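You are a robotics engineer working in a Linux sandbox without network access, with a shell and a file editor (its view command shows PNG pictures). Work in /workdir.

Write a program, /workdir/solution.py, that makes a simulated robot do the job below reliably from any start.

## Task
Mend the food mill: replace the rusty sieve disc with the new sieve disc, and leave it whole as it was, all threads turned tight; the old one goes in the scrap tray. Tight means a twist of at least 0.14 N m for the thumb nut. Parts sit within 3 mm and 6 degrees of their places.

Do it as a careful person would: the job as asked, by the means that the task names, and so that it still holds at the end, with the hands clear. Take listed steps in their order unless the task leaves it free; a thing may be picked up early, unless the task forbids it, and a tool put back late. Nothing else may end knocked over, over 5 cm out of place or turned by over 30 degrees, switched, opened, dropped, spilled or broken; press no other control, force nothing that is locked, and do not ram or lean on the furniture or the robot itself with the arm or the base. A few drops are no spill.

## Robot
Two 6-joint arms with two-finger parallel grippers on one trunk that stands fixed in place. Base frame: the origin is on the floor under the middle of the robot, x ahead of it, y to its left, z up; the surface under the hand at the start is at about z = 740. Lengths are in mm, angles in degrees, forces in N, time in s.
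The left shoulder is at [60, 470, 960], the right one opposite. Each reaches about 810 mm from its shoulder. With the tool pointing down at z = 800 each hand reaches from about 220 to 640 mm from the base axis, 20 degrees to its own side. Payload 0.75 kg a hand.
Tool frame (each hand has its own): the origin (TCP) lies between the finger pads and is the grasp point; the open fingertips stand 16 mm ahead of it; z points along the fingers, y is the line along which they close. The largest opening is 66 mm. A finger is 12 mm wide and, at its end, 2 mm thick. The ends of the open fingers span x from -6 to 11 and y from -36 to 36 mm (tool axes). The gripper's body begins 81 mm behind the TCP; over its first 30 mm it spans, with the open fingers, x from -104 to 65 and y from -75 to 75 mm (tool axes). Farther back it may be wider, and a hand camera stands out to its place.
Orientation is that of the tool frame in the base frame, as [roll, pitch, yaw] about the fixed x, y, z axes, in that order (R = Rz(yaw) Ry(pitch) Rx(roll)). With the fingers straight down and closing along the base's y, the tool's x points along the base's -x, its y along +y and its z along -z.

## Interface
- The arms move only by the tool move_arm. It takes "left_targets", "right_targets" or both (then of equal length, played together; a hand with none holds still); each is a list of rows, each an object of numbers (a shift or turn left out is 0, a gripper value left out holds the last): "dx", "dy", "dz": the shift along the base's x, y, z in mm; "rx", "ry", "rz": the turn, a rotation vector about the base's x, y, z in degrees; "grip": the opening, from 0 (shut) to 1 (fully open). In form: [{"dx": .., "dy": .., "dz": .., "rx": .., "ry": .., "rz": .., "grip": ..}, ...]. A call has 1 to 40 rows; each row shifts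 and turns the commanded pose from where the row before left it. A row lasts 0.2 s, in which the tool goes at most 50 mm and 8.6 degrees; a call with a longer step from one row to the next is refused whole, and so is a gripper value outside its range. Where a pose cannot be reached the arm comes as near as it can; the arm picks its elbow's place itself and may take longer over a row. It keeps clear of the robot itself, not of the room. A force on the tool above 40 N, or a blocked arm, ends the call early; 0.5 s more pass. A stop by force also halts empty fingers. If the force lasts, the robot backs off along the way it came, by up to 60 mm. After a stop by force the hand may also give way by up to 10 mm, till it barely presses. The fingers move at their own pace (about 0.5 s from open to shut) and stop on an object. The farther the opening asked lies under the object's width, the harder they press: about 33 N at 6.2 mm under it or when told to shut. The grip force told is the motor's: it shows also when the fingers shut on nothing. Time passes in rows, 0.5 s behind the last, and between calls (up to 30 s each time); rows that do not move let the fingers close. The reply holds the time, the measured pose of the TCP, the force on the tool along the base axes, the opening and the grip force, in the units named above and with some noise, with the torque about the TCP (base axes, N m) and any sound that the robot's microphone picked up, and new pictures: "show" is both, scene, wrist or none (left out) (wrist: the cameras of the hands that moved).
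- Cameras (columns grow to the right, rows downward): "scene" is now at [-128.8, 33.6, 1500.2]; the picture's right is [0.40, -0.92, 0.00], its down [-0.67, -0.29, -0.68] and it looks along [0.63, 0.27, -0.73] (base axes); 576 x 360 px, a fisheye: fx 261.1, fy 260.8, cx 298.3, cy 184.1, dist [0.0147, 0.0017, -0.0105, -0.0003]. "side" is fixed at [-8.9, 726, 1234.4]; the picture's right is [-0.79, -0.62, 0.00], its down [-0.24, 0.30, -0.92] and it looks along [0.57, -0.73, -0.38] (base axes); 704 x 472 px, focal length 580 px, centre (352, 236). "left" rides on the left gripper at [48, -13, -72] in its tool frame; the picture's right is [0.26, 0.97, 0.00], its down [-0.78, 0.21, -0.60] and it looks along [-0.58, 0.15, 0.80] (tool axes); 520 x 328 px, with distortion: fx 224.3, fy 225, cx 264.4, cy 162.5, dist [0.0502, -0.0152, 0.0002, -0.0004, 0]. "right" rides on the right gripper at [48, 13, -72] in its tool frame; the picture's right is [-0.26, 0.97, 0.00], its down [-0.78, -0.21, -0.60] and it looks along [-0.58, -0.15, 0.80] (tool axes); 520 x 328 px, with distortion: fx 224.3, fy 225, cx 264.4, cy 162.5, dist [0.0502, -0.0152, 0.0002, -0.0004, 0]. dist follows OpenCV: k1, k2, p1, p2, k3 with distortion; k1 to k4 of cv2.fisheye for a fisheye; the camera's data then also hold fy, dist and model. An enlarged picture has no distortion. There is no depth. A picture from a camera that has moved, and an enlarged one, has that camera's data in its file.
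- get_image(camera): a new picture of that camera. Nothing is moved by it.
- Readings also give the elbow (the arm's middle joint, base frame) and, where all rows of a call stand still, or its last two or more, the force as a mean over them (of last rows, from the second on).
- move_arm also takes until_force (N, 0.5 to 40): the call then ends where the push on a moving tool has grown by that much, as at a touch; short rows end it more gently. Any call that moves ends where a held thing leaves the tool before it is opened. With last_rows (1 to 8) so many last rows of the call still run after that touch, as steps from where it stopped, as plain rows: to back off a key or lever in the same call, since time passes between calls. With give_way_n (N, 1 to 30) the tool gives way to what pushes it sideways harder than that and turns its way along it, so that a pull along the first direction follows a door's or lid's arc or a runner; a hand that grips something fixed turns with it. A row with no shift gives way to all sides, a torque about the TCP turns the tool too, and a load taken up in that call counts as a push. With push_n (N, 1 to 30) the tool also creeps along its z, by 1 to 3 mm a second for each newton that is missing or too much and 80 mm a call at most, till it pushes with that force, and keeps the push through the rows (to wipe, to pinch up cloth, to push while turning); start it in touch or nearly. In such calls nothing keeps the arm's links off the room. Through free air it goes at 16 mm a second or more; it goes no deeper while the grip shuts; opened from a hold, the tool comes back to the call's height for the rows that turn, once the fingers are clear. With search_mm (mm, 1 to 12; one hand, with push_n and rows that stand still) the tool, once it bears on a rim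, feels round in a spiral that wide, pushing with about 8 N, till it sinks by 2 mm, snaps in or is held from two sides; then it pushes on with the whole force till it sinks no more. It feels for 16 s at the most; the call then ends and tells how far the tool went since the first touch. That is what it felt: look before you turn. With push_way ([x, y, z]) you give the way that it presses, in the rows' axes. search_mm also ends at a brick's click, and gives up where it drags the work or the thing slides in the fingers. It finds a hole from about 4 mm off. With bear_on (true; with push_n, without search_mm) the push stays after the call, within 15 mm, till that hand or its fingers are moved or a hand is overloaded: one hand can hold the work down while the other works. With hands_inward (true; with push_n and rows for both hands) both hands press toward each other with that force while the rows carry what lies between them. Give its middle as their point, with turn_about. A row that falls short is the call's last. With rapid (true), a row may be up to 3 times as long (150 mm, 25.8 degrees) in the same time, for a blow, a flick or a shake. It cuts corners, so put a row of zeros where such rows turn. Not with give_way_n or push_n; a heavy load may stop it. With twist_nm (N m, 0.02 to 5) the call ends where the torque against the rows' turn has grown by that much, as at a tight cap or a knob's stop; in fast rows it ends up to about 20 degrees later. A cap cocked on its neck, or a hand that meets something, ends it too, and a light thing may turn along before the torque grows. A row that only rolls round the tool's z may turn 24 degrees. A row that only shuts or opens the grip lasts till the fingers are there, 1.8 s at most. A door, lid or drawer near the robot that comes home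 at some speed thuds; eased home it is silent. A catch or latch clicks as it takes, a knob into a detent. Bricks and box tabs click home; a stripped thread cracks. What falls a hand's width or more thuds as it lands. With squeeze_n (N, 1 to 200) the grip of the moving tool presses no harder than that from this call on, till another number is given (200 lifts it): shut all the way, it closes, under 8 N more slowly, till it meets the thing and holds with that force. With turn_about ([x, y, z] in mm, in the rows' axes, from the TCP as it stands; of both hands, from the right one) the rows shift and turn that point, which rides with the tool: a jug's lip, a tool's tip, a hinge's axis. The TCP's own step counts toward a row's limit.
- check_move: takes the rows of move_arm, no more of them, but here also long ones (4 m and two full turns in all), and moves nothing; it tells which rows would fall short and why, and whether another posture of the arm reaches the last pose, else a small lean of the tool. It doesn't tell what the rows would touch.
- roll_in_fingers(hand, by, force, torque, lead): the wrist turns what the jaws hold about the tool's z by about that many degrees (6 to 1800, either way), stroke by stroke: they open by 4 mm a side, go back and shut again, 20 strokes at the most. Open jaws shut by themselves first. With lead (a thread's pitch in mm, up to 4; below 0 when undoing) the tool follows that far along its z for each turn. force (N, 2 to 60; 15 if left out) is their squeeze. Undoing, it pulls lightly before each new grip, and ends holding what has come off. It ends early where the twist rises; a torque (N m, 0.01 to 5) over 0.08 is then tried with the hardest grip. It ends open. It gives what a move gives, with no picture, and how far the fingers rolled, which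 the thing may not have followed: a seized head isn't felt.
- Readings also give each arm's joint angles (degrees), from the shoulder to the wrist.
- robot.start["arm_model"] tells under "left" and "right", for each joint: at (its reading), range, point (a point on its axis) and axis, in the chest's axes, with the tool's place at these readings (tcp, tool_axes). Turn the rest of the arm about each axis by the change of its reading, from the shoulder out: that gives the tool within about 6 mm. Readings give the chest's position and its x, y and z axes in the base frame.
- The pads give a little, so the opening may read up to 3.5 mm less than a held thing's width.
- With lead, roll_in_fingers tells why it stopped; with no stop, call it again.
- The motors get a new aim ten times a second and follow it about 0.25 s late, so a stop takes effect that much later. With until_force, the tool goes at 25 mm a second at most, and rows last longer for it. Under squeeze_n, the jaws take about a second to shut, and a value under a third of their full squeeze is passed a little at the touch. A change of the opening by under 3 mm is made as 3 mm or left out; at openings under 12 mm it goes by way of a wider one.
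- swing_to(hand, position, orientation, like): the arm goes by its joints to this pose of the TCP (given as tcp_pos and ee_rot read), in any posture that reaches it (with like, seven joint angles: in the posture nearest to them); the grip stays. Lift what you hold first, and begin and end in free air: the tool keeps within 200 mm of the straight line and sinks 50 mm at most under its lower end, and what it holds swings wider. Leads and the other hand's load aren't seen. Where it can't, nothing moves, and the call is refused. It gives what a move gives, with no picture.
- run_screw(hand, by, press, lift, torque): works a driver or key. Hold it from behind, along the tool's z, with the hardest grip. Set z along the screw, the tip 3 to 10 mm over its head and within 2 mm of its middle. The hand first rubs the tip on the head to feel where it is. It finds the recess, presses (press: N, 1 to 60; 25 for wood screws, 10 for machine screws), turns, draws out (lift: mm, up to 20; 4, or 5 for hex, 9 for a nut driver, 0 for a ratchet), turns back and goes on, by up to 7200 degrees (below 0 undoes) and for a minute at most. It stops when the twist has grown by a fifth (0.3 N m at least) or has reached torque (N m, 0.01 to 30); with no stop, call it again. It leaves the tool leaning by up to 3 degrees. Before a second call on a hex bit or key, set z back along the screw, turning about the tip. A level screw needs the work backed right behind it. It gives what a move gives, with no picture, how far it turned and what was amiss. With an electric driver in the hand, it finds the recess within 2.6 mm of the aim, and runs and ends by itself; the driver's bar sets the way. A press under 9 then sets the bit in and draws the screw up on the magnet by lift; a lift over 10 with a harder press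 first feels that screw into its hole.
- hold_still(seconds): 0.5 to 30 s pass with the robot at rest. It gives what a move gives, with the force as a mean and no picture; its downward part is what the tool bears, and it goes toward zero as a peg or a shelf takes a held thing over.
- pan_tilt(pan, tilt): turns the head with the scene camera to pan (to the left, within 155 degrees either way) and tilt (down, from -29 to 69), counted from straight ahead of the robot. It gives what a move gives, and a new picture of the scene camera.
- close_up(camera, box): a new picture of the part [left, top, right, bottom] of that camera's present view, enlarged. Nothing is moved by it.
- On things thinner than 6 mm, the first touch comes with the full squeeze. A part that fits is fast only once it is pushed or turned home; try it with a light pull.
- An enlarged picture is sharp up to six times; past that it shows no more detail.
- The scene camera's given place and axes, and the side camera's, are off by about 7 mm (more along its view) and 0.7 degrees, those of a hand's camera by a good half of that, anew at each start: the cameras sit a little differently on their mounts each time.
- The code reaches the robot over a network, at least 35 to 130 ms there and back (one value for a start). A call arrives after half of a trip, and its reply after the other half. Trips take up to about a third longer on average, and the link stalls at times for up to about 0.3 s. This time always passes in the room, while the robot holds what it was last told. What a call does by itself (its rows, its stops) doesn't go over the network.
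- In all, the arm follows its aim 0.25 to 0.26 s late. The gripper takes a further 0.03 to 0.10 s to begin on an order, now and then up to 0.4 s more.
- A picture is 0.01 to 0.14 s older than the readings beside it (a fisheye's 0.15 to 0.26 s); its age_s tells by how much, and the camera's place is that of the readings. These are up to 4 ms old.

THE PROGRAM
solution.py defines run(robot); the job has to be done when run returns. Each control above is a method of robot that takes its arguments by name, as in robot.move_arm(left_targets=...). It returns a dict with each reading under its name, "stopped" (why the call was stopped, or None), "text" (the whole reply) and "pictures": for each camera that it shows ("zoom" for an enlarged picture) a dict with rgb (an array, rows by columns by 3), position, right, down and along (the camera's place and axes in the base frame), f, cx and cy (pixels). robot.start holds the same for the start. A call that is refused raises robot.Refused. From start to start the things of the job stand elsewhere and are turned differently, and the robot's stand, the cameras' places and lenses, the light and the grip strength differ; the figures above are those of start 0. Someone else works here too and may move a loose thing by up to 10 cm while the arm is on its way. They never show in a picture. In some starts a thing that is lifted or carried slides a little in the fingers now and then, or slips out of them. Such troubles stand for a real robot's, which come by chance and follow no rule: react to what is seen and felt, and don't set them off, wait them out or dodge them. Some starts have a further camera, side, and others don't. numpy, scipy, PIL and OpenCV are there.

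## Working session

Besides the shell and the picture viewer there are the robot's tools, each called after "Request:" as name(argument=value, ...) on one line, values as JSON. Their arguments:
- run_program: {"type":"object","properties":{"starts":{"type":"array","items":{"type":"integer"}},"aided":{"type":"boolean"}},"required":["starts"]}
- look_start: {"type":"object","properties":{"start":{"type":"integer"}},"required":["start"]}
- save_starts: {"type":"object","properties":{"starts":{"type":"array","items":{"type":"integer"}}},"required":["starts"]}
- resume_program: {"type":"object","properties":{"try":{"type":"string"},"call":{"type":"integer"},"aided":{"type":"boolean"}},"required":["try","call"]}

Start 0 reads:
clock: 0.0
left_tcp_pos: [267.2, 112.9, 1074.5]
left_ee_rot: [179.4, -0.3, 180.0]
left_force: [0.7, 0.4, -1.0]
left_wrist_torque: [0.02, -0.03, -0.02]
left_width: 66.0
left_grip_force: 0.0
left_joint angles: [59.9, 11.2, 0.0, 72.8, 0.0, 96.7, 59.8]
left_elbow: [118.1, 369.1, 1243.1]
right_tcp_pos: [320.7, -150.6, 1015.9]
right_ee_rot: [-179.4, -0.3, -179.8]
right_force: [0.6, 0.6, 0.4]
right_wrist_torque: [0.05, 0.0, 0.0]
right_width: 66.0
right_grip_force: 0.0
right_joint angles: [50.8, 11.0, 0.0, 84.3, -0.1, 85.4, 50.6]
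right_elbow: [133.0, -380.1, 1243.1]
chest position: [-0.0, 0.0, 959.9]
chest axes: [[1.0, 0.0004, 0.0], [-0.0004, 1.0, 0.0], [0.0, 0.0, 1.0]]
head pan, tilt: [23.3, 47.1]
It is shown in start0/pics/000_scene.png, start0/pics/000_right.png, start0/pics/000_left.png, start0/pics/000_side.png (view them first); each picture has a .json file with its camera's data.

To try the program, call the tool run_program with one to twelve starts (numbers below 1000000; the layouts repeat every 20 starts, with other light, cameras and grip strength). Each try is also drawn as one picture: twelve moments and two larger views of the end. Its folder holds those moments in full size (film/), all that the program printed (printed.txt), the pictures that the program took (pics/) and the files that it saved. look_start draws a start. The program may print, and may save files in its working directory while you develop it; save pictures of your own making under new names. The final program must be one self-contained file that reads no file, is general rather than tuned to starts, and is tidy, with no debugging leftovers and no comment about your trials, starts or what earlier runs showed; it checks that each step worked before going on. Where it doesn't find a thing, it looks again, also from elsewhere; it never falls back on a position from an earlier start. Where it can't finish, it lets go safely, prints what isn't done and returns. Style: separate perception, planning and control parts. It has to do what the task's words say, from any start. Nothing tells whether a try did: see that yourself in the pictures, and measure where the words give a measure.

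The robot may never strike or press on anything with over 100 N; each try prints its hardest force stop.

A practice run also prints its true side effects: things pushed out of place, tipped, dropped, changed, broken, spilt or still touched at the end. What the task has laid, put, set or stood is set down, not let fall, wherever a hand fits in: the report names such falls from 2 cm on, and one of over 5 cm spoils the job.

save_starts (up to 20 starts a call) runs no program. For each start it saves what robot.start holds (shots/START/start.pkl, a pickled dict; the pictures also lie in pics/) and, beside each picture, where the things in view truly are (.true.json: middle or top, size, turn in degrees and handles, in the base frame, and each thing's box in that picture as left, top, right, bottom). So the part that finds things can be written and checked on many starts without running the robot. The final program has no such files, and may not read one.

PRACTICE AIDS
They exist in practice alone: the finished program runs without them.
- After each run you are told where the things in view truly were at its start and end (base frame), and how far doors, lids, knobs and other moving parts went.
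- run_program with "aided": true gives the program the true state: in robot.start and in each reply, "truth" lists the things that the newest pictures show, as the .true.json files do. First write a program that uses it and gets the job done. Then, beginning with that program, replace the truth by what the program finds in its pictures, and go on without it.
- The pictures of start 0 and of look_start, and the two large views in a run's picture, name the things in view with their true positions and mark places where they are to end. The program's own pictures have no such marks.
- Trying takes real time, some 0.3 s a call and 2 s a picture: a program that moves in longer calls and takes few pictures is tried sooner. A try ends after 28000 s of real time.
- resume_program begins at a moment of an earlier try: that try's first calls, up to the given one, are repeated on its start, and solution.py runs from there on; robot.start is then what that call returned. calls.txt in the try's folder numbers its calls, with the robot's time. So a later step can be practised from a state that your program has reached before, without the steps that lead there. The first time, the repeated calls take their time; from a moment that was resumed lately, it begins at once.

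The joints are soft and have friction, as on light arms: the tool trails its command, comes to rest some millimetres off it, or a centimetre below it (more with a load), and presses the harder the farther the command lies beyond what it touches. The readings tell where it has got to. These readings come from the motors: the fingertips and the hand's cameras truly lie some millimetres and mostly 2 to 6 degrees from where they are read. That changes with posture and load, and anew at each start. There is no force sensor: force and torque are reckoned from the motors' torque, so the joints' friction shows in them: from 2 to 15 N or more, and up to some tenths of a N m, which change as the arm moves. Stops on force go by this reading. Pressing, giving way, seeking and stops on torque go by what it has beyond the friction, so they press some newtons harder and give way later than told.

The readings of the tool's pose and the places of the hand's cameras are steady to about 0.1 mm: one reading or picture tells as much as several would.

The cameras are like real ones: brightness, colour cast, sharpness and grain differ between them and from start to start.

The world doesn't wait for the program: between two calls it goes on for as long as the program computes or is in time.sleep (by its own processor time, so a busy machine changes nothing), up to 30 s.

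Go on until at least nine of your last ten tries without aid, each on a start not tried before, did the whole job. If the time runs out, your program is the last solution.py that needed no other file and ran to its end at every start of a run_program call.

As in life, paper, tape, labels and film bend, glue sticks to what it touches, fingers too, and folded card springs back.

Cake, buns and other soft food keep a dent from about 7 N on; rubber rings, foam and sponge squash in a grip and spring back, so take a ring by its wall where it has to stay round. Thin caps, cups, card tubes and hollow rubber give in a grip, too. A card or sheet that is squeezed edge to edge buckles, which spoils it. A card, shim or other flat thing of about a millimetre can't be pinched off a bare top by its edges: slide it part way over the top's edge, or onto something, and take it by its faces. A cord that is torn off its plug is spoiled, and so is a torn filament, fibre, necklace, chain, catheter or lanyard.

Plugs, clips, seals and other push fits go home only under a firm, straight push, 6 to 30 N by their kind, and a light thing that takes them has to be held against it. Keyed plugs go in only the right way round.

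```bash
cd /workdir; ls -laR . | head -60; cat start0/pics/*.json; nproc; free -g; python3 -V
```

```text
.:
total 16
drwxr-xr-x  4 agent agent 4096 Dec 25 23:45 .
drwxr-xr-x 22 root  root  4096 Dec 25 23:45 ..
drwxr-xr-x  2 agent agent 4096 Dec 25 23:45 pics
drwxr-xr-x  3 agent agent 4096 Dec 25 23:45 start0

./pics:
total 8
drwxr-xr-x 2 agent agent 4096 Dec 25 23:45 .
drwxr-xr-x 4 agent agent 4096 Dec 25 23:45 ..

./start0:
total 12
drwxr-xr-x 3 agent agent 4096 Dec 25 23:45 .
drwxr-xr-x 4 agent agent 4096 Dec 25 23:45 ..
drwxr-xr-x 2 agent agent 4096 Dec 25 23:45 pics

./start0/pics:
total 1372
drwxr-xr-x 2 agent agent   4096 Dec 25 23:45 .
drwxr-xr-x 3 agent agent   4096 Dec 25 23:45 ..
-rw-r--r-- 1 agent agent    274 Jan  1  1970 000_left.json
-rw-r--r-- 1 agent agent 237477 Jan  1  1970 000_left.png
-rw-r--r-- 1 agent agent    276 Jan  1  1970 000_right.json
-rw-r--r-- 1 agent agent 257998 Jan  1  1970 000_right.png
-rw-r--r-- 1 agent agent    273 Jan  1  1970 000_scene.json
-rw-r--r-- 1 agent agent 352247 Jan  1  1970 000_scene.png
-rw-r--r-- 1 agent agent    195 Jan  1  1970 000_side.json
-rw-r--r-- 1 agent agent 531605 Jan  1  1970 000_side.png
{"position": [218.9, 100.4, 1147.2], "right": [-0.2549, 0.9669, 0.0102], "down": [0.7788, 0.199, 0.5949], "along": [0.5732, 0.1596, -0.8037], "f": 224.3, "cx": 264.4, "cy": 162.5, "fy": 225.0, "dist": [0.0502, -0.0152, 0.0002, -0.0004, 0], "model": "radial", "age_s": 0.121}{"position": [273.0, -136.7, 1088.9], "right": [0.2527, 0.9675, -0.011], "down": [0.7796, -0.197, 0.5946], "along": [0.5731, -0.1588, -0.8039], "f": 224.3, "cx": 264.4, "cy": 162.5, "fy": 225.0, "dist": [0.0502, -0.0152, 0.0002, -0.0004, 0], "model": "radial", "age_s": 0.126}{"position": [-128.8, 33.6, 1500.2], "right": [0.3958, -0.9183, 0.0], "down":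 [-0.6724, -0.2898, -0.6811], "along": [0.6254, 0.2696, -0.7322], "f": 261.1, "cx": 298.3, "cy": 184.1, "fy": 260.8, "dist": [0.0147, 0.0017, -0.0105, -0.0003], "model": "fisheye", "age_s": 0.183}{"position": [-8.9, 726.0, 1234.4], "right": [-0.7883, -0.6153, 0.0], "down": [-0.2365, 0.3029, -0.9232], "along": [0.568, -0.7278, -0.3843], "f": 579.9, "cx": 352.0, "cy": 236.0, "age_s": 0.109}2
               total        used        free      shared  buff/cache   available
Mem:               3           0           3           0           0           3
Swap:              0           0           0
Python 3.13.15
```

View /workdir/start0/pics/000_scene.png

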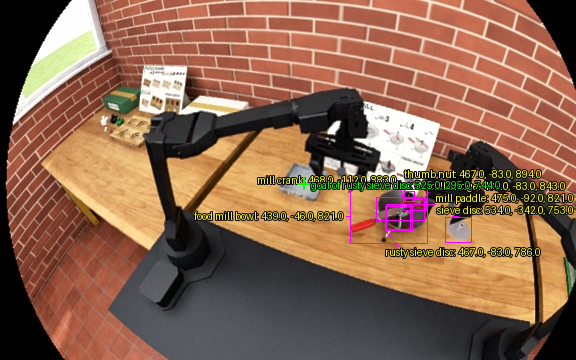

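View /workdir/start0/pics/000_right.png

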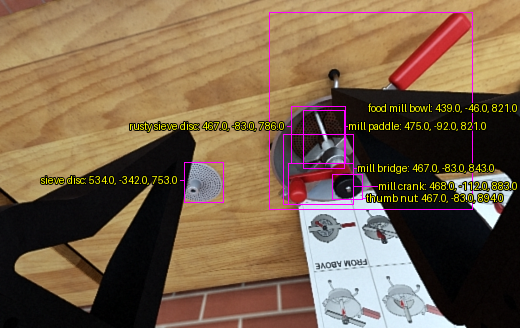

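View /workdir/start0/pics/000_left.png

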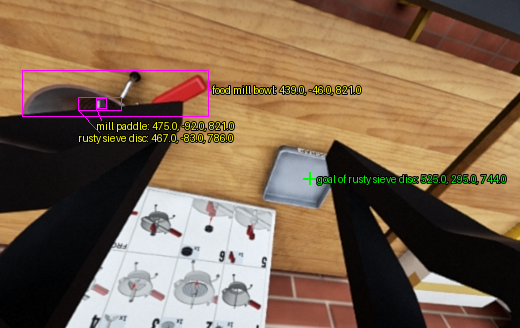

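View /workdir/start0/pics/000_side.png

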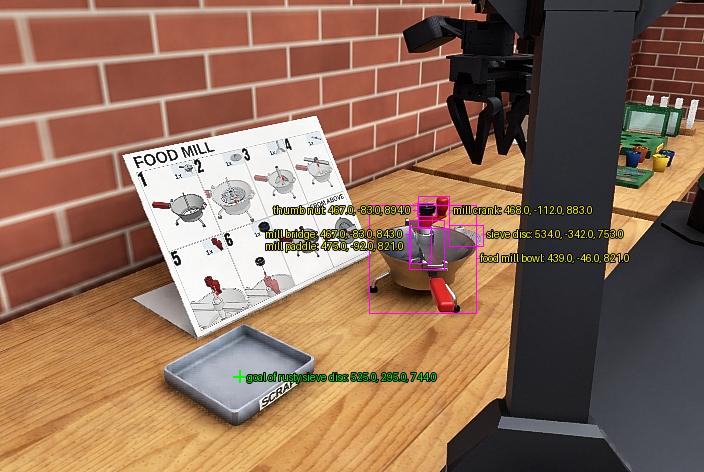

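Request:
save_starts(starts=[0,1,2,3,4,5,6,7,8,9,10,11,12,13,14,15,16,17,18,19])

```text
shots/0: start.pkl, pics/000_scene.true.json, pics/000_right.true.json, pics/000_left.true.json, pics/000_side.true.json
shots/1: start.pkl, pics/000_scene.true.json, pics/000_right.true.json, pics/000_left.true.json, pics/000_side.true.json
shots/2: start.pkl, pics/000_scene.true.json, pics/000_right.true.json, pics/000_left.true.json, pics/000_side.true.json
shots/3: start.pkl, pics/000_scene.true.json, pics/000_right.true.json, pics/000_left.true.json, pics/000_side.true.json
shots/4: start.pkl, pics/000_scene.true.json, pics/000_right.true.json, pics/000_left.true.json, pics/000_side.true.json
shots/5: start.pkl, pics/000_scene.true.json, pics/000_right.true.json, pics/000_left.true.json, pics/000_side.true.json
shots/6: start.pkl, pics/000_scene.true.json, pics/000_right.true.json, pics/000_left.true.json, pics/000_side.true.json
shots/7: start.pkl, pics/000_scene.true.json, pics/000_right.true.json, pics/000_left.true.json, pics/000_side.true.json
shots/8: start.pkl, pics/000_scene.true.json, pics/000_right.true.json, pics/000_left.true.json, pics/000_side.true.json
shots/9: start.pkl, pics/000_scene.true.json, pics/000_right.true.json, pics/000_left.true.json, pics/000_side.true.json
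shots/10: start.pkl, pics/000_scene.true.json, pics/000_right.true.json, pics/000_left.true.json, pics/000_side.true.json
shots/11: start.pkl, pics/000_scene.true.json, pics/000_right.true.json, pics/000_left.true.json, pics/000_side.true.json
shots/12: start.pkl, pics/000_scene.true.json, pics/000_right.true.json, pics/000_left.true.json, pics/000_side.true.json
shots/13: start.pkl, pics/000_scene.true.json, pics/000_right.true.json, pics/000_left.true.json, pics/000_side.true.json
shots/14: start.pkl, pics/000_scene.true.json, pics/000_right.true.json, pics/000_left.true.json, pics/000_side.true.json
shots/15: start.pkl, pics/000_scene.true.json, pics/000_right.true.json, pics/000_left.true.json, pics/000_side.true.json
shots/16: start.pkl, pics/000_scene.true.json, pics/000_right.true.json, pics/000_left.true.json, pics/000_side.true.json
shots/17: start.pkl, pics/000_scene.true.json, pics/000_right.true.json, pics/000_left.true.json, pics/000_side.true.json
shots/18: start.pkl, pics/000_scene.true.json, pics/000_right.true.json, pics/000_left.true.json, pics/000_side.true.json
shots/19: start.pkl, pics/000_scene.true.json, pics/000_right.true.json, pics/000_left.true.json, pics/000_side.true.json
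```

```bash
cd /workdir; ls -R shots | head -40; cat shots/0/pics/*.true.json; pip list 2>/dev/null
```

```text
shots:
0
1
10
11
12
13
14
15
16
17
18
19
2
3
4
5
6
7
8
9

shots/0:
pics
start.pkl

shots/0/pics:
000_left.json
000_left.png
000_left.true.json
000_right.json
000_right.png
000_right.true.json
000_scene.json
000_scene.png
000_scene.true.json
000_side.json
000_side.png
000_side.true.json

{"time_s": 0.0, "things": [{"name": "food mill bowl", "centre": [439.0, -46.0, 821.0], "size": [297.0, 184.0, 163.0], "yaw": -48.0, "tilt": 0, "foot_top_z": [740.0, 903.0], "box": [22, 70, 208, 116]}, {"name": "sieve disc", "centre": [534.0, -342.0, 753.0], "size": [107.0, 107.0, 26.0], "yaw": 177.0, "tilt": 0, "foot_top_z": [740.0, 766.0]}, {"name": "mill paddle", "centre": [475.0, -92.0, 821.0], "size": [77.0, 89.0, 88.0], "yaw": -48.0, "tilt": 0, "foot_top_z": [777.0, 865.0], "box": [96, 98, 106, 108]}, {"name": "mill bridge", "centre": [467.0, -83.0, 843.0], "size": [202.0, 32.0, 22.0], "yaw": -48.0, "tilt": 0, "foot_top_z": [832.0, 854.0]}, {"name": "mill crank", "centre": [468.0, -112.0, 883.0], "size": [80.0, 24.0, 38.0], "yaw": -88.0, "tilt": 3, "foot_top_z": [862.0, 904.0]}, {"name": "thumb nut", "centre": [467.0, -83.0, 894.0], "size": [30.0, 30.0, 16.0], "yaw": -48.0, "tilt": 0, "foot_top_z": [886.0, 902.0]}, {"name": "rusty sieve disc", "centre": [467.0, -83.0, 786.0], "size": [107.0, 107.0, 26.0], "yaw": -48.0, "tilt": 0, "foot_top_z": [773.0, 799.0], "box": [78, 97, 121, 110]}, {"name": "scrap tray", "top": [525.0, 295.0, 744.0], "size": [142.0, 142.0], "yaw": -90.0}]}{"time_s": 0.0, "things": [{"name": "food mill bowl", "centre": [439.0, -46.0, 821.0], "size": [297.0, 184.0, 163.0], "yaw": -48.0, "tilt": 0, "foot_top_z": [740.0, 903.0], "box": [269, 12, 472, 209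]}, {"name": "sieve disc", "centre": [534.0, -342.0, 753.0], "size": [107.0, 107.0, 26.0], "yaw": 177.0, "tilt": 0, "foot_top_z": [740.0, 766.0], "box": [184, 162, 223, 202]}, {"name": "mill paddle", "centre": [475.0, -92.0, 821.0], "size": [77.0, 89.0, 88.0], "yaw": -48.0, "tilt": 0, "foot_top_z": [777.0, 865.0], "box": [303, 110, 344, 168]}, {"name": "mill bridge", "centre": [467.0, -83.0, 843.0], "size": [202.0, 32.0, 22.0], "yaw": -48.0, "tilt": 0, "foot_top_z": [832.0, 854.0], "box": [283, 134, 353, 204]}, {"name": "mill crank", "centre": [468.0, -112.0, 883.0], "size": [80.0, 24.0, 38.0], "yaw": -88.0, "tilt": 3, "foot_top_z": [862.0, 904.0], "box": [288, 163, 353, 204]}, {"name": "thumb nut", "centre": [467.0, -83.0, 894.0], "size": [30.0, 30.0, 16.0], "yaw": -48.0, "tilt": 0, "foot_top_z": [886.0, 902.0], "box": [332, 174, 362, 199]}, {"name": "rusty sieve disc", "centre": [467.0, -83.0, 786.0], "size": [107.0, 107.0, 26.0], "yaw": -48.0, "tilt": 0, "foot_top_z": [773.0, 799.0], "box": [291, 106, 345, 163]}, {"name": "scrap tray", "top": [525.0, 295.0, 744.0], "size": [142.0, 142.0], "yaw": -90.0}]}{"time_s": 0.0, "things": [{"name": "food mill bowl", "centre": [439.0, -46.0, 821.0], "size": [297.0, 184.0, 163.0], "yaw": -48.0, "tilt": 0, "foot_top_z": [740.0, 903.0], "box": [350, 189, 427, 243]}, {"name": "sieve disc", "centre": [534.0, -342.0, 753.0], "size": [107.0, 107.0, 26.0], "yaw": 177.0, "tilt": 0, "foot_top_z": [740.0, 766.0], "box": [445, 217, 471, 242]}, {"name": "mill paddle", "centre": [475.0, -92.0, 821.0], "size": [77.0, 89.0, 88.0], "yaw": -48.0, "tilt": 0, "foot_top_z": [777.0, 865.0], "box": [386, 204, 410, 229]}, {"name": "mill bridge", "centre": [467.0, -83.0, 843.0], "size": [202.0, 32.0, 22.0], "yaw": -48.0, "tilt": 0, "foot_top_z": [832.0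, 854.0], "box": [376, 197, 424, 220]}, {"name": "mill crank", "centre": [468.0, -112.0, 883.0], "size": [80.0, 24.0, 38.0], "yaw": -88.0, "tilt": 3, "foot_top_z": [862.0, 904.0], "box": [403, 198, 426, 210]}, {"name": "thumb nut", "centre": [467.0, -83.0, 894.0], "size": [30.0, 30.0, 16.0], "yaw": -48.0, "tilt": 0, "foot_top_z": [886.0, 902.0], "box": [404, 191, 414, 201]}, {"name": "rusty sieve disc", "centre": [467.0, -83.0, 786.0], "size": [107.0, 107.0, 26.0], "yaw": -48.0, "tilt": 0, "foot_top_z": [773.0, 799.0], "box": [385, 206, 412, 230]}, {"name": "scrap tray", "top": [525.0, 295.0, 744.0], "size": [142.0, 142.0], "yaw": -90.0}]}{"time_s": 0.0, "things": [{"name": "food mill bowl", "centre": [439.0, -46.0, 821.0], "size": [297.0, 184.0, 163.0], "yaw": -48.0, "tilt": 0, "foot_top_z": [740.0, 903.0], "box": [369, 205, 476, 313]}, {"name": "sieve disc", "centre": [534.0, -342.0, 753.0], "size": [107.0, 107.0, 26.0], "yaw": 177.0, "tilt": 0, "foot_top_z": [740.0, 766.0], "box": [449, 225, 483, 246]}, {"name": "mill paddle", "centre": [475.0, -92.0, 821.0], "size": [77.0, 89.0, 88.0], "yaw": -48.0, "tilt": 0, "foot_top_z": [777.0, 865.0], "box": [410, 227, 431, 263]}, {"name": "mill bridge", "centre": [467.0, -83.0, 843.0], "size": [202.0, 32.0, 22.0], "yaw": -48.0, "tilt": 0, "foot_top_z": [832.0, 854.0], "box": [409, 220, 444, 269]}, {"name": "mill crank", "centre": [468.0, -112.0, 883.0], "size": [80.0, 24.0, 38.0], "yaw": -88.0, "tilt": 3, "foot_top_z": [862.0, 904.0], "box": [418, 196, 449, 228]}, {"name": "thumb nut", "centre": [467.0, -83.0, 894.0], "size": [30.0, 30.0, 16.0], "yaw": -48.0, "tilt": 0, "foot_top_z": [886.0, 902.0], "box": [417, 203, 436, 216]}, {"name": "rusty sieve disc", "centre": [467.0, -83.0, 786.0], "size": [107.0, 107.0, 26.0], "yaw": -48.0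, "tilt": 0, "foot_top_z": [773.0, 799.0]}, {"name": "scrap tray", "top": [525.0, 295.0, 744.0], "size": [142.0, 142.0], "yaw": -90.0}]}
```

```bash
cd /workdir; cat > tab.py <<'E'
import json,pickle,numpy as np
for s in range(20):
    t=json.load(open(f'shots/{s}/pics/000_scene.true.json'))
    st=pickle.load(open(f'shots/{s}/start.pkl','rb'))
    print(s, st['left_tcp_pos'],st['right_tcp_pos'], st.get('head pan, tilt'), list(st['pictures'].keys()), st['chest position'])
    for th in t['things']:
        print('    ',th['name'],th.get('centre',th.get('top')),th['size'],th['yaw'],th.get('tilt'),th.get('foot_top_z'))
st=pickle.load(open(f'shots/0/start.pkl','rb'))
for k,v in st.items():
    if k!='pictures': print(k,v)
for k,v in st['pictures'].items():
    print(k,{a:b for a,b in v.items() if a!='rgb'})
E
python3 tab.py; python3 -c "import cv2,scipy,numpy,PIL;print(cv2.__version__,scipy.__version__,numpy.__version__)"; which gcc g++ cc
```

```text
0 [267.2, 112.9, 1074.5] [320.7, -150.6, 1015.9] [23.3, 47.1] ['scene', 'right', 'left', 'side'] [-0.0, 0.0, 959.9]
     food mill bowl [439.0, -46.0, 821.0] [297.0, 184.0, 163.0] -48.0 0 [740.0, 903.0]
     sieve disc [534.0, -342.0, 753.0] [107.0, 107.0, 26.0] 177.0 0 [740.0, 766.0]
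     mill paddle [475.0, -92.0, 821.0] [77.0, 89.0, 88.0] -48.0 0 [777.0, 865.0]
     mill bridge [467.0, -83.0, 843.0] [202.0, 32.0, 22.0] -48.0 0 [832.0, 854.0]
     mill crank [468.0, -112.0, 883.0] [80.0, 24.0, 38.0] -88.0 3 [862.0, 904.0]
     thumb nut [467.0, -83.0, 894.0] [30.0, 30.0, 16.0] -48.0 0 [886.0, 902.0]
     rusty sieve disc [467.0, -83.0, 786.0] [107.0, 107.0, 26.0] -48.0 0 [773.0, 799.0]
     scrap tray [525.0, 295.0, 744.0] [142.0, 142.0] -90.0 None None
1 [323.0, 143.9, 1015.0] [338.2, -103.0, 1014.9] [-12.8, 56.4] ['scene', 'right', 'left', 'side'] [-0.1, -0.1, 960.0]
     food mill bowl [381.0, 5.0, 821.0] [297.0, 184.0, 163.0] -121.0 0 [740.0, 903.0]
     sieve disc [454.0, -295.0, 753.0] [107.0, 107.0, 26.0] -134.0 0 [740.0, 766.0]
     mill paddle [347.0, -43.0, 821.0] [77.0, 89.0, 88.0] -121.0 0 [777.0, 865.0]
     mill bridge [353.0, -33.0, 843.0] [202.0, 32.0, 22.0] -121.0 0 [832.0, 854.0]
     mill crank [327.0, -42.0, 883.0] [80.0, 24.0, 38.0] -161.0 3 [862.0, 904.0]
     thumb nut [353.0, -33.0, 894.0] [30.0, 30.0, 16.0] -121.0 0 [886.0, 902.0]
     rusty sieve disc [353.0, -33.0, 786.0] [107.0, 107.0, 26.0] -121.0 0 [773.0, 799.0]
     scrap tray [475.0, 295.0, 744.0] [142.0, 142.0] -90.0 None None
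     scrap tray [475.0, 295.0, 752.0] [150.0, 150.0, 25.0] -90.0 0 [740.0, 765.0]
     leaflet [735.0, -155.0, 873.0] [420.0, 193.0, 265.0] -83.0 0 [740.0, 1005.0]
2 [342.9, 87.7, 1040.9] [298.1, -191.8, 1096.0] [3.7, 59.8] ['scene', 'right', 'left', 'side'] [0.1, -0.1, 959.9]
     food mill bowl [430.0, -99.0, 821.0] [297.0, 184.0, 163.0] -128.0 0 [740.0, 903.0]
     sieve disc [538.0, -382.0, 753.0] [107.0, 107.0, 26.0] 34.0 0 [740.0, 766.0]
     mill paddle [391.0, -142.0, 821.0] [77.0, 89.0, 88.0] -128.0 0 [777.0, 865.0]
     mill bridge [398.0, -133.0, 843.0] [202.0, 32.0, 22.0] -128.0 0 [832.0, 854.0]
     mill crank [370.0, -139.0, 883.0] [80.0, 24.0, 38.0] -168.0 3 [862.0, 904.0]
     thumb nut [398.0, -133.0, 894.0] [30.0, 30.0, 16.0] -128.0 0 [886.0, 902.0]
     rusty sieve disc [398.0, -133.0, 786.0] [107.0, 107.0, 26.0] -128.0 0 [773.0, 799.0]
     scrap tray [525.0, 245.0, 744.0] [142.0, 142.0] -90.0 None None
     scrap tray [525.0, 245.0, 752.0] [150.0, 150.0, 25.0] -90.0 0 [740.0, 765.0]
3 [283.6, 60.7, 1057.1] [310.4, -170.1, 1057.3] [-8.6, 60.3] ['scene', 'right', 'left', 'side'] [0.0, 0.1, 960.0]
     food mill bowl [392.0, -95.0, 821.0] [297.0, 184.0, 163.0] -116.0 0 [740.0, 903.0]
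     sieve disc [369.0, -344.0, 753.0] [107.0, 107.0, 26.0] -85.0 0 [740.0, 766.0]
     mill paddle [363.0, -145.0, 821.0] [77.0, 89.0, 88.0] -116.0 0 [777.0, 865.0]
     mill bridge [368.0, -135.0, 843.0] [202.0, 32.0, 22.0] -116.0 0 [832.0, 854.0]
     mill crank [342.0, -147.0, 883.0] [80.0, 24.0, 38.0] -156.0 3 [862.0, 904.0]
     thumb nut [368.0, -135.0, 894.0] [30.0, 30.0, 16.0] -116.0 0 [886.0, 902.0]
     rusty sieve disc [368.0, -135.0, 786.0] [107.0, 107.0, 26.0] -116.0 0 [773.0, 799.0]
     scrap tray [525.0, 195.0, 744.0] [142.0, 142.0] -90.0 None None
     scrap tray [525.0, 195.0, 752.0] [150.0, 150.0, 25.0] -90.0 0 [740.0, 765.0]
     leaflet [687.0, -173.0, 873.0] [420.0, 193.0, 265.0] -91.0 0 [740.0, 1005.0]
4 [302.6, 184.5, 1120.9] [273.7, -95.7, 1065.4] [21.9, 58.6] ['scene', 'right', 'left', 'side'] [0.0, 0.0, 960.1]
     food mill bowl [365.0, 0.0, 821.0] [297.0, 184.0, 163.0] -65.0 0 [740.0, 903.0]
     sieve disc [476.0, -279.0, 753.0] [107.0, 107.0, 26.0] -96.0 0 [740.0, 766.0]
     mill paddle [386.0, -54.0, 821.0] [77.0, 89.0, 88.0] -65.0 0 [777.0, 865.0]
     mill bridge [381.0, -43.0, 843.0] [202.0, 32.0, 22.0] -65.0 0 [832.0, 854.0]
     mill crank [374.0, -71.0, 883.0] [80.0, 24.0, 38.0] -105.0 3 [862.0, 904.0]
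     thumb nut [381.0, -43.0, 894.0] [30.0, 30.0, 16.0] -65.0 0 [886.0, 902.0]
     rusty sieve disc [381.0, -43.0, 786.0] [107.0, 107.0, 26.0] -65.0 0 [773.0, 799.0]
     scrap tray [425.0, 295.0, 744.0] [142.0, 142.0] -90.0 None None
     scrap tray [425.0, 295.0, 752.0] [150.0, 150.0, 25.0] -90.0 0 [740.0, 765.0]
5 [329.5, 129.5, 1014.8] [392.3, -214.4, 1015.9] [4.7, 61.4] ['scene', 'right', 'left', 'side'] [0.3, -0.0, 960.0]
     food mill bowl [439.0, -57.0, 821.0] [297.0, 184.0, 163.0] -83.0 0 [740.0, 903.0]
     sieve disc [463.0, -291.0, 753.0] [107.0, 107.0, 26.0] 3.0 0 [740.0, 766.0]
     mill paddle [442.0, -115.0, 821.0] [77.0, 89.0, 88.0] -83.0 0 [777.0, 865.0]
     mill bridge [440.0, -103.0, 843.0] [202.0, 32.0, 22.0] -83.0 0 [832.0, 854.0]
     mill crank [425.0, -127.0, 883.0] [80.0, 24.0, 38.0] -123.0 3 [862.0, 904.0]
     thumb nut [440.0, -103.0, 894.0] [30.0, 30.0, 16.0] -83.0 0 [886.0, 902.0]
     rusty sieve disc [440.0, -103.0, 786.0] [107.0, 107.0, 26.0] -83.0 0 [773.0, 799.0]
     scrap tray [575.0, 245.0, 744.0] [142.0, 142.0] -90.0 None None
     scrap tray [575.0, 245.0, 752.0] [150.0, 150.0, 25.0] -90.0 0 [740.0, 765.0]
6 [283.7, 62.3, 1078.7] [299.5, -189.7, 1092.2] [-5.5, 68.8] ['scene', 'right', 'left', 'side'] [0.1, -0.1, 960.0]
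     food mill bowl [354.0, -102.0, 821.0] [297.0, 184.0, 163.0] -61.0 0 [740.0, 903.0]
     sieve disc [320.0, -451.0, 753.0] [107.0, 107.0, 26.0] -137.0 0 [740.0, 766.0]
     mill paddle [379.0, -155.0, 821.0] [77.0, 89.0, 88.0] -61.0 0 [777.0, 865.0]
     mill bridge [373.0, -145.0, 843.0] [202.0, 32.0, 22.0] -61.0 0 [832.0, 854.0]
     mill crank [368.0, -173.0, 883.0] [80.0, 24.0, 38.0] -101.0 3 [862.0, 904.0]
     thumb nut [373.0, -145.0, 894.0] [30.0, 30.0, 16.0] -61.0 0 [886.0, 902.0]
     rusty sieve disc [373.0, -145.0, 786.0] [107.0, 107.0, 26.0] -61.0 0 [773.0, 799.0]
     scrap tray [425.0, 195.0, 744.0] [142.0, 142.0] -90.0 None None
     scrap tray [425.0, 195.0, 752.0] [150.0, 150.0, 25.0] -90.0 0 [740.0, 765.0]
7 [349.3, 58.1, 1014.4] [367.1, -200.6, 1015.1] [-22.2, 58.9] ['scene', 'right', 'left', 'side'] [-0.0, -0.0, 959.9]
     food mill bowl [381.0, -92.0, 821.0] [297.0, 184.0, 163.0] -103.0 0 [740.0, 903.0]
     sieve disc [393.0, -417.0, 753.0] [107.0, 107.0, 26.0] -165.0 0 [740.0, 766.0]
     mill paddle [365.0, -148.0, 821.0] [77.0, 89.0, 88.0] -103.0 0 [777.0, 865.0]
     mill bridge [367.0, -136.0, 843.0] [202.0, 32.0, 22.0] -103.0 0 [832.0, 854.0]
     mill crank [345.0, -154.0, 883.0] [80.0, 24.0, 38.0] -142.0 3 [862.0, 904.0]
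     thumb nut [367.0, -136.0, 894.0] [30.0, 30.0, 16.0] -103.0 0 [886.0, 902.0]
     rusty sieve disc [367.0, -136.0, 786.0] [107.0, 107.0, 26.0] -103.0 0 [773.0, 799.0]
     scrap tray [425.0, 195.0, 744.0] [142.0, 142.0] -90.0 None None
     scrap tray [425.0, 195.0, 752.0] [150.0, 150.0, 25.0] -90.0 0 [740.0, 765.0]
     leaflet [690.0, -67.0, 873.0] [420.0, 193.0, 265.0] -90.0 0 [740.0, 1005.0]
8 [344.6, 80.3, 1014.8] [282.7, -213.7, 1138.9] [-19.7, 62.2] ['scene', 'right', 'left', 'side'] [0.1, 0.3, 959.9]
     food mill bowl [366.0, -112.0, 821.0] [297.0, 184.0, 163.0] -82.0 0 [740.0, 903.0]
     sieve disc [295.0, -369.0, 753.0] [107.0, 107.0, 26.0] -27.0 0 [740.0, 766.0]
     mill paddle [370.0, -170.0, 821.0] [77.0, 89.0, 88.0] -82.0 0 [777.0, 865.0]
     mill bridge [368.0, -158.0, 843.0] [202.0, 32.0, 22.0] -82.0 0 [832.0, 854.0]
     mill crank [353.0, -183.0, 883.0] [80.0, 24.0, 38.0] -122.0 3 [862.0, 904.0]
     thumb nut [368.0, -158.0, 894.0] [30.0, 30.0, 16.0] -82.0 0 [886.0, 902.0]
     rusty sieve disc [368.0, -158.0, 786.0] [107.0, 107.0, 26.0] -82.0 0 [773.0, 799.0]
     scrap tray [475.0, 195.0, 744.0] [142.0, 142.0] -90.0 None None
     scrap tray [475.0, 195.0, 752.0] [150.0, 150.0, 25.0] -90.0 0 [740.0, 765.0]
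9 [309.0, 174.3, 1094.5] [332.8, -120.2, 1015.3] [4.5, 44.5] ['scene', 'right', 'left', 'side'] [0.0, 0.1, 959.9]
     food mill bowl [413.0, 56.0, 821.0] [297.0, 184.0, 163.0] -91.0 0 [740.0, 903.0]
     sieve disc [423.0, -216.0, 753.0] [107.0, 107.0, 26.0] 178.0 0 [740.0, 766.0]
     mill paddle [408.0, -2.0, 821.0] [77.0, 89.0, 88.0] -91.0 0 [777.0, 865.0]
     mill bridge [408.0, 9.0, 843.0] [202.0, 32.0, 22.0] -91.0 0 [832.0, 854.0]
     mill crank [390.0, -12.0, 883.0] [80.0, 24.0, 38.0] -131.0 3 [862.0, 904.0]
     thumb nut [408.0, 9.0, 894.0] [30.0, 30.0, 16.0] -91.0 0 [886.0, 902.0]
     rusty sieve disc [408.0, 9.0, 786.0] [107.0, 107.0, 26.0] -91.0 0 [773.0, 799.0]
     scrap tray [425.0, 295.0, 744.0] [142.0, 142.0] -90.0 None None
     scrap tray [425.0, 295.0, 752.0] [150.0, 150.0, 25.0] -90.0 0 [740.0, 765.0]
     leaflet [664.0, 68.0, 873.0] [420.0, 193.0, 265.0] -85.0 0 [740.0, 1005.0]
10 [284.6, 56.1, 1078.7] [343.3, -238.9, 1091.7] [-26.4, 51.3] ['scene', 'right', 'left', 'side'] [-0.0, 0.0, 959.7]
     food mill bowl [419.0, -95.0, 821.0] [297.0, 184.0, 163.0] -130.0 0 [740.0, 903.0]
     sieve disc [506.0, -428.0, 753.0] [107.0, 107.0, 26.0] -37.0 0 [740.0, 766.0]
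     mill paddle [379.0, -137.0, 821.0] [77.0, 89.0, 88.0] -130.0 0 [777.0, 865.0]
     mill bridge [386.0, -128.0, 843.0] [202.0, 32.0, 22.0] -130.0 0 [832.0, 854.0]
     mill crank [358.0, -133.0, 883.0] [80.0, 24.0, 38.0] -169.0 3 [862.0, 904.0]
     thumb nut [386.0, -128.0, 894.0] [30.0, 30.0, 16.0] -130.0 0 [886.0, 902.0]
     rusty sieve disc [386.0, -128.0, 786.0] [107.0, 107.0, 26.0] -130.0 0 [773.0, 799.0]
     scrap tray [525.0, 195.0, 744.0] [142.0, 142.0] -90.0 None None
     scrap tray [525.0, 195.0, 752.0] [150.0, 150.0, 25.0] -90.0 0 [740.0, 765.0]
11 [283.0, 64.7, 1060.4] [351.7, -226.5, 1074.6] [-23.5, 49.6] ['scene', 'right', 'left', 'side'] [0.1, -0.0, 959.9]
     food mill bowl [352.0, -77.0, 821.0] [297.0, 184.0, 163.0] -41.0 0 [740.0, 903.0]
     sieve disc [502.0, -418.0, 753.0] [107.0, 107.0, 26.0] 37.0 0 [740.0, 766.0]
     mill paddle [394.0, -118.0, 821.0] [77.0, 89.0, 88.0] -41.0 0 [777.0, 865.0]
     mill bridge [385.0, -110.0, 843.0] [202.0, 32.0, 22.0] -41.0 0 [832.0, 854.0]
     mill crank [389.0, -138.0, 883.0] [80.0, 24.0, 38.0] -81.0 3 [862.0, 904.0]
     thumb nut [385.0, -110.0, 894.0] [30.0, 30.0, 16.0] -41.0 0 [886.0, 902.0]
     rusty sieve disc [385.0, -110.0, 786.0] [107.0, 107.0, 26.0] -41.0 0 [773.0, 799.0]
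     scrap tray [525.0, 195.0, 744.0] [142.0, 142.0] -90.0 None None
     scrap tray [525.0, 195.0, 752.0] [150.0, 150.0, 25.0] -90.0 0 [740.0, 765.0]
12 [345.2, 79.3, 1014.5] [357.8, -217.8, 1062.6] [-0.5, 68.8] ['scene', 'right', 'left', 'side'] [-0.0, -0.1, 960.0]
     food mill bowl [342.0, -88.0, 821.0] [297.0, 184.0, 163.0] -76.0 0 [740.0, 903.0]
     sieve disc [408.0, -370.0, 753.0] [107.0, 107.0, 26.0] 19.0 0 [740.0, 766.0]
     mill paddle [352.0, -145.0, 821.0] [77.0, 89.0, 88.0] -76.0 0 [777.0, 865.0]
     mill bridge [349.0, -134.0, 843.0] [202.0, 32.0, 22.0] -76.0 0 [832.0, 854.0]
     mill crank [337.0, -159.0, 883.0] [80.0, 24.0, 38.0] -116.0 3 [862.0, 904.0]
     thumb nut [349.0, -134.0, 894.0] [30.0, 30.0, 16.0] -76.0 0 [886.0, 902.0]
     rusty sieve disc [349.0, -134.0, 786.0] [107.0, 107.0, 26.0] -76.0 0 [773.0, 799.0]
     scrap tray [425.0, 195.0, 744.0] [142.0, 142.0] -90.0 None None
     scrap tray [425.0, 195.0, 752.0] [150.0, 150.0, 25.0] -90.0 0 [740.0, 765.0]
     leaflet [659.0, -172.0, 873.0] [420.0, 193.0, 265.0] -88.0 0 [740.0, 1005.0]
13 [347.5, 68.2, 1013.0] [365.0, -204.4, 1039.0] [4.7, 56.5] ['scene', 'right', 'left', 'side'] [0.1, -0.2, 960.0]
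     food mill bowl [421.0, -58.0, 821.0] [297.0, 184.0, 163.0] -93.0 0 [740.0, 903.0]
     sieve disc [334.0, -361.0, 753.0] [107.0, 107.0, 26.0] -35.0 0 [740.0, 766.0]
     mill paddle [414.0, -116.0, 821.0] [77.0, 89.0, 88.0] -93.0 0 [777.0, 865.0]
     mill bridge [415.0, -105.0, 843.0] [202.0, 32.0, 22.0] -93.0 0 [832.0, 854.0]
     mill crank [395.0, -126.0, 883.0] [80.0, 24.0, 38.0] -133.0 3 [862.0, 904.0]
     thumb nut [415.0, -105.0, 894.0] [30.0, 30.0, 16.0] -93.0 0 [886.0, 902.0]
     rusty sieve disc [415.0, -105.0, 786.0] [107.0, 107.0, 26.0] -93.0 0 [773.0, 799.0]
     scrap tray [425.0, 195.0, 744.0] [142.0, 142.0] -90.0 None None
     scrap tray [425.0, 195.0, 752.0] [150.0, 150.0, 25.0] -90.0 0 [740.0, 765.0]
     leaflet [676.0, -83.0, 873.0] [420.0, 193.0, 265.0] -88.0 0 [740.0, 1005.0]
14 [318.0, 156.1, 1045.1] [327.1, -134.5, 1035.6] [-4.7, 46.9] ['scene', 'right', 'left', 'side'] [0.2, -0.1, 959.7]
     food mill bowl [437.0, -36.0, 821.0] [297.0, 184.0, 163.0] -104.0 0 [740.0, 903.0]
     sieve disc [412.0, -328.0, 753.0] [107.0, 107.0, 26.0] -178.0 0 [740.0, 766.0]
     mill paddle [419.0, -91.0, 821.0] [77.0, 89.0, 88.0] -104.0 0 [777.0, 865.0]
     mill bridge [422.0, -80.0, 843.0] [202.0, 32.0, 22.0] -104.0 0 [832.0, 854.0]
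     mill crank [399.0, -97.0, 883.0] [80.0, 24.0, 38.0] -143.0 3 [862.0, 904.0]
     thumb nut [422.0, -80.0, 894.0] [30.0, 30.0, 16.0] -104.0 0 [886.0, 902.0]
     rusty sieve disc [422.0, -80.0, 786.0] [107.0, 107.0, 26.0] -104.0 0 [773.0, 799.0]
     scrap tray [475.0, 245.0, 744.0] [142.0, 142.0] -90.0 None None
     scrap tray [475.0, 245.0, 752.0] [150.0, 150.0, 25.0] -90.0 0 [740.0, 765.0]
     leaflet [714.0, -39.0, 873.0] [420.0, 193.0, 265.0] -99.0 0 [740.0, 1005.0]
15 [348.0, 65.9, 1014.5] [339.8, -244.3, 1068.9] [-25.7, 59.7] ['scene', 'right', 'left', 'side'] [0.1, 0.0, 959.9]
     food mill bowl [364.0, -108.0, 821.0] [297.0, 184.0, 163.0] -88.0 0 [740.0, 903.0]
     sieve disc [301.0, -399.0, 753.0] [107.0, 107.0, 26.0] -35.0 0 [740.0, 766.0]
     mill paddle [363.0, -166.0, 821.0] [77.0, 89.0, 88.0] -88.0 0 [777.0, 865.0]
     mill bridge [362.0, -154.0, 843.0] [202.0, 32.0, 22.0] -88.0 0 [832.0, 854.0]
     mill crank [345.0, -177.0, 883.0] [80.0, 24.0, 38.0] -127.0 3 [862.0, 904.0]
     thumb nut [362.0, -154.0, 894.0] [30.0, 30.0, 16.0] -88.0 0 [886.0, 902.0]
     rusty sieve disc [362.0, -154.0, 786.0] [107.0, 107.0, 26.0] -88.0 0 [773.0, 799.0]
     scrap tray [475.0, 195.0, 744.0] [142.0, 142.0] -90.0 None None
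     scrap tray [475.0, 195.0, 752.0] [150.0, 150.0, 25.0] -90.0 0 [740.0, 765.0]
     leaflet [628.0, -137.0, 873.0] [420.0, 193.0, 265.0] -94.0 0 [740.0, 1005.0]
16 [288.6, 32.5, 1059.0] [424.1, -391.2, 1050.0] [-1.3, 48.1] ['scene', 'right', 'left', 'side'] [-0.1, 0.1, 960.0]
     food mill bowl [399.0, -139.0, 821.0] [297.0, 184.0, 163.0] -80.0 0 [740.0, 903.0]
     sieve disc [348.0, -442.0, 753.0] [107.0, 107.0, 26.0] 75.0 0 [740.0, 766.0]
     mill paddle [405.0, -197.0, 821.0] [77.0, 89.0, 88.0] -80.0 0 [777.0, 865.0]
     mill bridge [403.0, -185.0, 843.0] [202.0, 32.0, 22.0] -80.0 0 [832.0, 854.0]
     mill crank [389.0, -210.0, 883.0] [80.0, 24.0, 38.0] -120.0 3 [862.0, 904.0]
     thumb nut [403.0, -185.0, 894.0] [30.0, 30.0, 16.0] -80.0 0 [886.0, 902.0]
     rusty sieve disc [403.0, -185.0, 786.0] [107.0, 107.0, 26.0] -80.0 0 [773.0, 799.0]
     scrap tray [475.0, 195.0, 744.0] [142.0, 142.0] -90.0 None None
     scrap tray [475.0, 195.0, 752.0] [150.0, 150.0, 25.0] -90.0 0 [740.0, 765.0]
     leaflet [713.0, -160.0, 873.0] [420.0, 193.0, 265.0] -101.0 0 [740.0, 1005.0]
17 [345.5, 77.3, 1014.0] [309.4, -171.7, 1109.0] [-11.5, 36.9] ['scene', 'right', 'left', 'side'] [-0.1, -0.0, 960.2]
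     food mill bowl [348.0, -85.0, 821.0] [297.0, 184.0, 163.0] -38.0 0 [740.0, 903.0]
     sieve disc [463.0, -353.0, 753.0] [107.0, 107.0, 26.0] -99.0 0 [740.0, 766.0]
     mill paddle [391.0, -123.0, 821.0] [77.0, 89.0, 88.0] -38.0 0 [777.0, 865.0]
     mill bridge [382.0, -116.0, 843.0] [202.0, 32.0, 22.0] -38.0 0 [832.0, 854.0]
     mill crank [388.0, -144.0, 883.0] [80.0, 24.0, 38.0] -77.0 3 [862.0, 904.0]
     thumb nut [382.0, -116.0, 894.0] [30.0, 30.0, 16.0] -38.0 0 [886.0, 902.0]
     rusty sieve disc [382.0, -116.0, 786.0] [107.0, 107.0, 26.0] -38.0 0 [773.0, 799.0]
     scrap tray [475.0, 245.0, 744.0] [142.0, 142.0] -90.0 None None
     scrap tray [475.0, 245.0, 752.0] [150.0, 150.0, 25.0] -90.0 0 [740.0, 765.0]
18 [335.9, 111.4, 1014.1] [369.8, -195.6, 1015.3] [-4.1, 68.8] ['scene', 'right', 'left', 'side'] [-0.1, -0.1, 959.9]
     food mill bowl [385.0, -88.0, 821.0] [297.0, 184.0, 163.0] -116.0 0 [740.0, 903.0]
     sieve disc [408.0, -456.0, 753.0] [107.0, 107.0, 26.0] 137.0 0 [740.0, 766.0]
     mill paddle [356.0, -139.0, 821.0] [77.0, 89.0, 88.0] -116.0 0 [777.0, 865.0]
     mill bridge [361.0, -128.0, 843.0] [202.0, 32.0, 22.0] -116.0 0 [832.0, 854.0]
     mill crank [335.0, -140.0, 883.0] [80.0, 24.0, 38.0] -156.0 3 [862.0, 904.0]
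     thumb nut [361.0, -128.0, 894.0] [30.0, 30.0, 16.0] -116.0 0 [886.0, 902.0]
     rusty sieve disc [361.0, -128.0, 786.0] [107.0, 107.0, 26.0] -116.0 0 [773.0, 799.0]
     scrap tray [475.0, 195.0, 744.0] [142.0, 142.0] -90.0 None None
     scrap tray [475.0, 195.0, 752.0] [150.0, 150.0, 25.0] -90.0 0 [740.0, 765.0]
     leaflet [718.0, -69.0, 873.0] [420.0, 193.0, 265.0] -86.0 0 [740.0, 1005.0]
19 [323.8, 144.2, 1054.9] [331.7, -121.6, 1014.9] [13.0, 31.7] ['scene', 'right', 'left', 'side'] [0.1, -0.1, 959.9]
     food mill bowl [438.0, -37.0, 821.0] [297.0, 184.0, 163.0] -103.0 0 [740.0, 903.0]
     sieve disc [334.0, -311.0, 753.0] [107.0, 107.0, 26.0] -125.0 0 [740.0, 766.0]
     mill paddle [421.0, -92.0, 821.0] [77.0, 89.0, 88.0] -103.0 0 [777.0, 865.0]
     mill bridge [424.0, -81.0, 843.0] [202.0, 32.0, 22.0] -103.0 0 [832.0, 854.0]
     mill crank [401.0, -98.0, 883.0] [80.0, 24.0, 38.0] -143.0 3 [862.0, 904.0]
     thumb nut [424.0, -81.0, 894.0] [30.0, 30.0, 16.0] -103.0 0 [886.0, 902.0]
     rusty sieve disc [424.0, -81.0, 786.0] [107.0, 107.0, 26.0] -103.0 0 [773.0, 799.0]
     scrap tray [475.0, 295.0, 744.0] [142.0, 142.0] -90.0 None None
     scrap tray [475.0, 295.0, 752.0] [150.0, 150.0, 25.0] -90.0 0 [740.0, 765.0]
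     leaflet [714.0, -151.0, 873.0] [420.0, 193.0, 265.0] -83.0 0 [740.0, 1005.0]
stopped None
text clock: 0.0
left_tcp_pos: [267.2, 112.9, 1074.5]
left_ee_rot: [179.4, -0.3, 180.0]
left_force: [0.7, 0.4, -1.0]
left_wrist_torque: [0.02, -0.03, -0.02]
left_width: 66.0
left_grip_force: 0.0
left_joint angles: [59.9, 11.2, 0.0, 72.8, 0.0, 96.7, 59.8]
left_elbow: [118.1, 369.1, 1243.1]
right_tcp_pos: [320.7, -150.6, 1015.9]
right_ee_rot: [-179.4, -0.3, -179.8]
right_force: [0.6, 0.6, 0.4]
right_wrist_torque: [0.05, 0.0, 0.0]
right_width: 66.0
right_grip_force: 0.0
right_joint angles: [50.8, 11.0, 0.0, 84.3, -0.1, 85.4, 50.6]
right_elbow: [133.0, -380.1, 1243.1]
chest position: [-0.0, 0.0, 959.9]
chest axes: [[1.0, 0.0004, 0.0], [-0.0004, 1.0, 0.0], [0.0, 0.0, 1.0]]
head pan, tilt: [23.3, 47.1]
clock 0.0
left_tcp_pos [267.2, 112.9, 1074.5]
left_ee_rot [179.4, -0.3, 180.0]
left_force [0.7, 0.4, -1.0]
left_wrist_torque [0.02, -0.03, -0.02]
left_width 66.0
left_grip_force 0.0
left_joint angles [59.9, 11.2, 0.0, 72.8, 0.0, 96.7, 59.8]
left_elbow [118.1, 369.1, 1243.1]
right_tcp_pos [320.7, -150.6, 1015.9]
right_ee_rot [-179.4, -0.3, -179.8]
right_force [0.6, 0.6, 0.4]
right_wrist_torque [0.05, 0.0, 0.0]
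right_width 66.0
right_grip_force 0.0
right_joint angles [50.8, 11.0, 0.0, 84.3, -0.1, 85.4, 50.6]
right_elbow [133.0, -380.1, 1243.1]
chest position [-0.0, 0.0, 959.9]
chest axes [[1.0, 0.0004, 0.0], [-0.0004, 1.0, 0.0], [0.0, 0.0, 1.0]]
head pan, tilt [23.3, 47.1]
arm_model {'left': {'at': [59.86, 11.2, 0.01, 72.77, 0.03, 96.7, 59.79], 'range': [[-175.0, 175.0], [-104.0, 70.0], [0.0, 0.0], [2.0, 178.0], [-175.0, 175.0], [-105.0, 126.0], [-175.0, 175.0]], 'point': [[60.0, 470.0, -48.0], [60.0, 470.0, 0.0], [60.0, 470.0, 0.0], [118.6, 369.1, 282.7], [218.4, 197.1, 303.8], [268.4, 111.1, 314.3], [267.7, 112.1, 209.5]], 'axis': [[0.0, 0.0, -1.0], [0.8648, 0.5021, 0.0], [0.0, 0.0, 0.0], [0.8648, 0.5021, 0.0], [-0.4993, 0.86, -0.1052], [0.8649, 0.502, -0.0005], [0.0062, -0.0097, 0.9999]], 'slides': [False, False, False, False, False, False, False], 'tcp': [267.2, 113.0, 114.5], 'tool_axes': [[-1.0, 0.0005, 0.0054], [0.0006, 1.0, 0.0097], [-0.0054, 0.0097, -0.9999]]}, 'right': {'at': [50.82, 10.97, 0.0, 84.31, -0.06, 85.39, 50.56], 'range': [[-175.0, 175.0], [-104.0, 70.0], [0.0, 0.0], [2.0, 178.0], [-175.0, 175.0], [-105.0, 126.0], [-175.0, 175.0]], 'point': [[60.0, -470.0, -48.1], [60.0, -470.0, 0.0], [60.0, -470.0, 0.0], [133.0, -380.4, 283.2], [258.8, -226.1, 264.8], [321.7, -148.9, 255.5], [321.0, -149.9, 150.8]], 'axis': [[0.0, 0.0, 1.0], [-0.7751, 0.6318, 0.0], [0.0, 0.0, 0.0], [-0.7751, 0.6318, 0.0], [0.6291, 0.7718, -0.0921], [-0.7752, 0.6317, -0.001], [-0.0067, -0.0097, -0.9999]], 'slides': [False, False, False, False, False, False, False], 'tcp': [320.5, -150.8, 55.8], 'tool_axes': [[-1.0, -0.0037, 0.0059], [-0.0037, 0.9999, -0.0097], [-0.0059, -0.0097, -0.9999]]}}
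scene {'position': array([-128.8,   33.6, 1500.2]), 'right': array([ 0.3958, -0.9183,  0.    ]), 'down': array([-0.6724, -0.2898, -0.6811]), 'along': array([ 0.6254,  0.2696, -0.7322]), 'f': 261.1, 'cx': 298.3, 'cy': 184.1, 'fy': 260.8, 'dist': array([ 0.0147,  0.0017, -0.0105, -0.0003]), 'model': 'fisheye', 'age_s': 0.183}
right {'position': array([ 273. , -136.7, 1088.9]), 'right': array([ 0.2527,  0.9675, -0.011 ]), 'down': array([ 0.7796, -0.197 ,  0.5946]), 'along': array([ 0.5731, -0.1588, -0.8039]), 'f': 224.3, 'cx': 264.4, 'cy': 162.5, 'fy': 225.0, 'dist': array([ 0.0502, -0.0152,  0.0002, -0.0004,  0.    ]), 'model': 'radial', 'age_s': 0.126}
left {'position': array([ 218.9,  100.4, 1147.2]), 'right': array([-0.2549,  0.9669,  0.0102]), 'down': array([0.7788, 0.199 , 0.5949]), 'along': array([ 0.5732,  0.1596, -0.8037]), 'f': 224.3, 'cx': 264.4, 'cy': 162.5, 'fy': 225.0, 'dist': array([ 0.0502, -0.0152,  0.0002, -0.0004,  0.    ]), 'model': 'radial', 'age_s': 0.121}
side {'position': array([  -8.9,  726. , 1234.4]), 'right': array([-0.7883, -0.6153,  0.    ]), 'down': array([-0.2365,  0.3029, -0.9232]), 'along': array([ 0.568 , -0.7278, -0.3843]), 'f': 579.9, 'cx': 352.0, 'cy': 236.0, 'age_s': 0.109}
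4.12.0 1.16.1 2.3.5which: no gcc in (/usr/local/sbin:/usr/local/bin:/usr/sbin:/usr/bin:/sbin:/bin)
which: no g++ in (/usr/local/sbin:/usr/local/bin:/usr/sbin:/usr/bin:/sbin:/bin)
which: no cc in (/usr/local/sbin:/usr/local/bin:/usr/sbin:/usr/bin:/sbin:/bin)
```

```bash
cd /workdir; cat > solution.py <<'E'
import numpy as np
from PIL import Image
def run(robot):
    n=0
    def sv(r,name):
        Image.fromarray(r['pictures']['zoom']['rgb']).save(name+'.png')
        print(name, r['pictures']['zoom']['rgb'].shape, {k:v for k,v in r['pictures']['zoom'].items() if k!='rgb'})
    sv(robot.close_up(camera='side',box=[120,110,380,340]),'card')
    sv(robot.close_up(camera='side',box=[130,150,260,250]),'card1')
    sv(robot.close_up(camera='side',box=[240,120,370,220]),'card2')
    sv(robot.close_up(camera='side',box=[160,230,290,335]),'card3')
    sv(robot.close_up(camera='side',box=[260,190,390,290]),'card4')
    sv(robot.close_up(camera='side',box=[360,185,495,320]),'mill')
    sv(robot.close_up(camera='right',box=[250,60,400,220]),'millr')
    sv(robot.close_up(camera='right',box=[160,140,250,220]),'discr')
    r=robot.pan_tilt(pan=-5,tilt=45)
    print(r['text'])
    sv(robot.close_up(camera='scene',box=[200,60,400,260]),'sc')
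E
```

```text
(no output)
```

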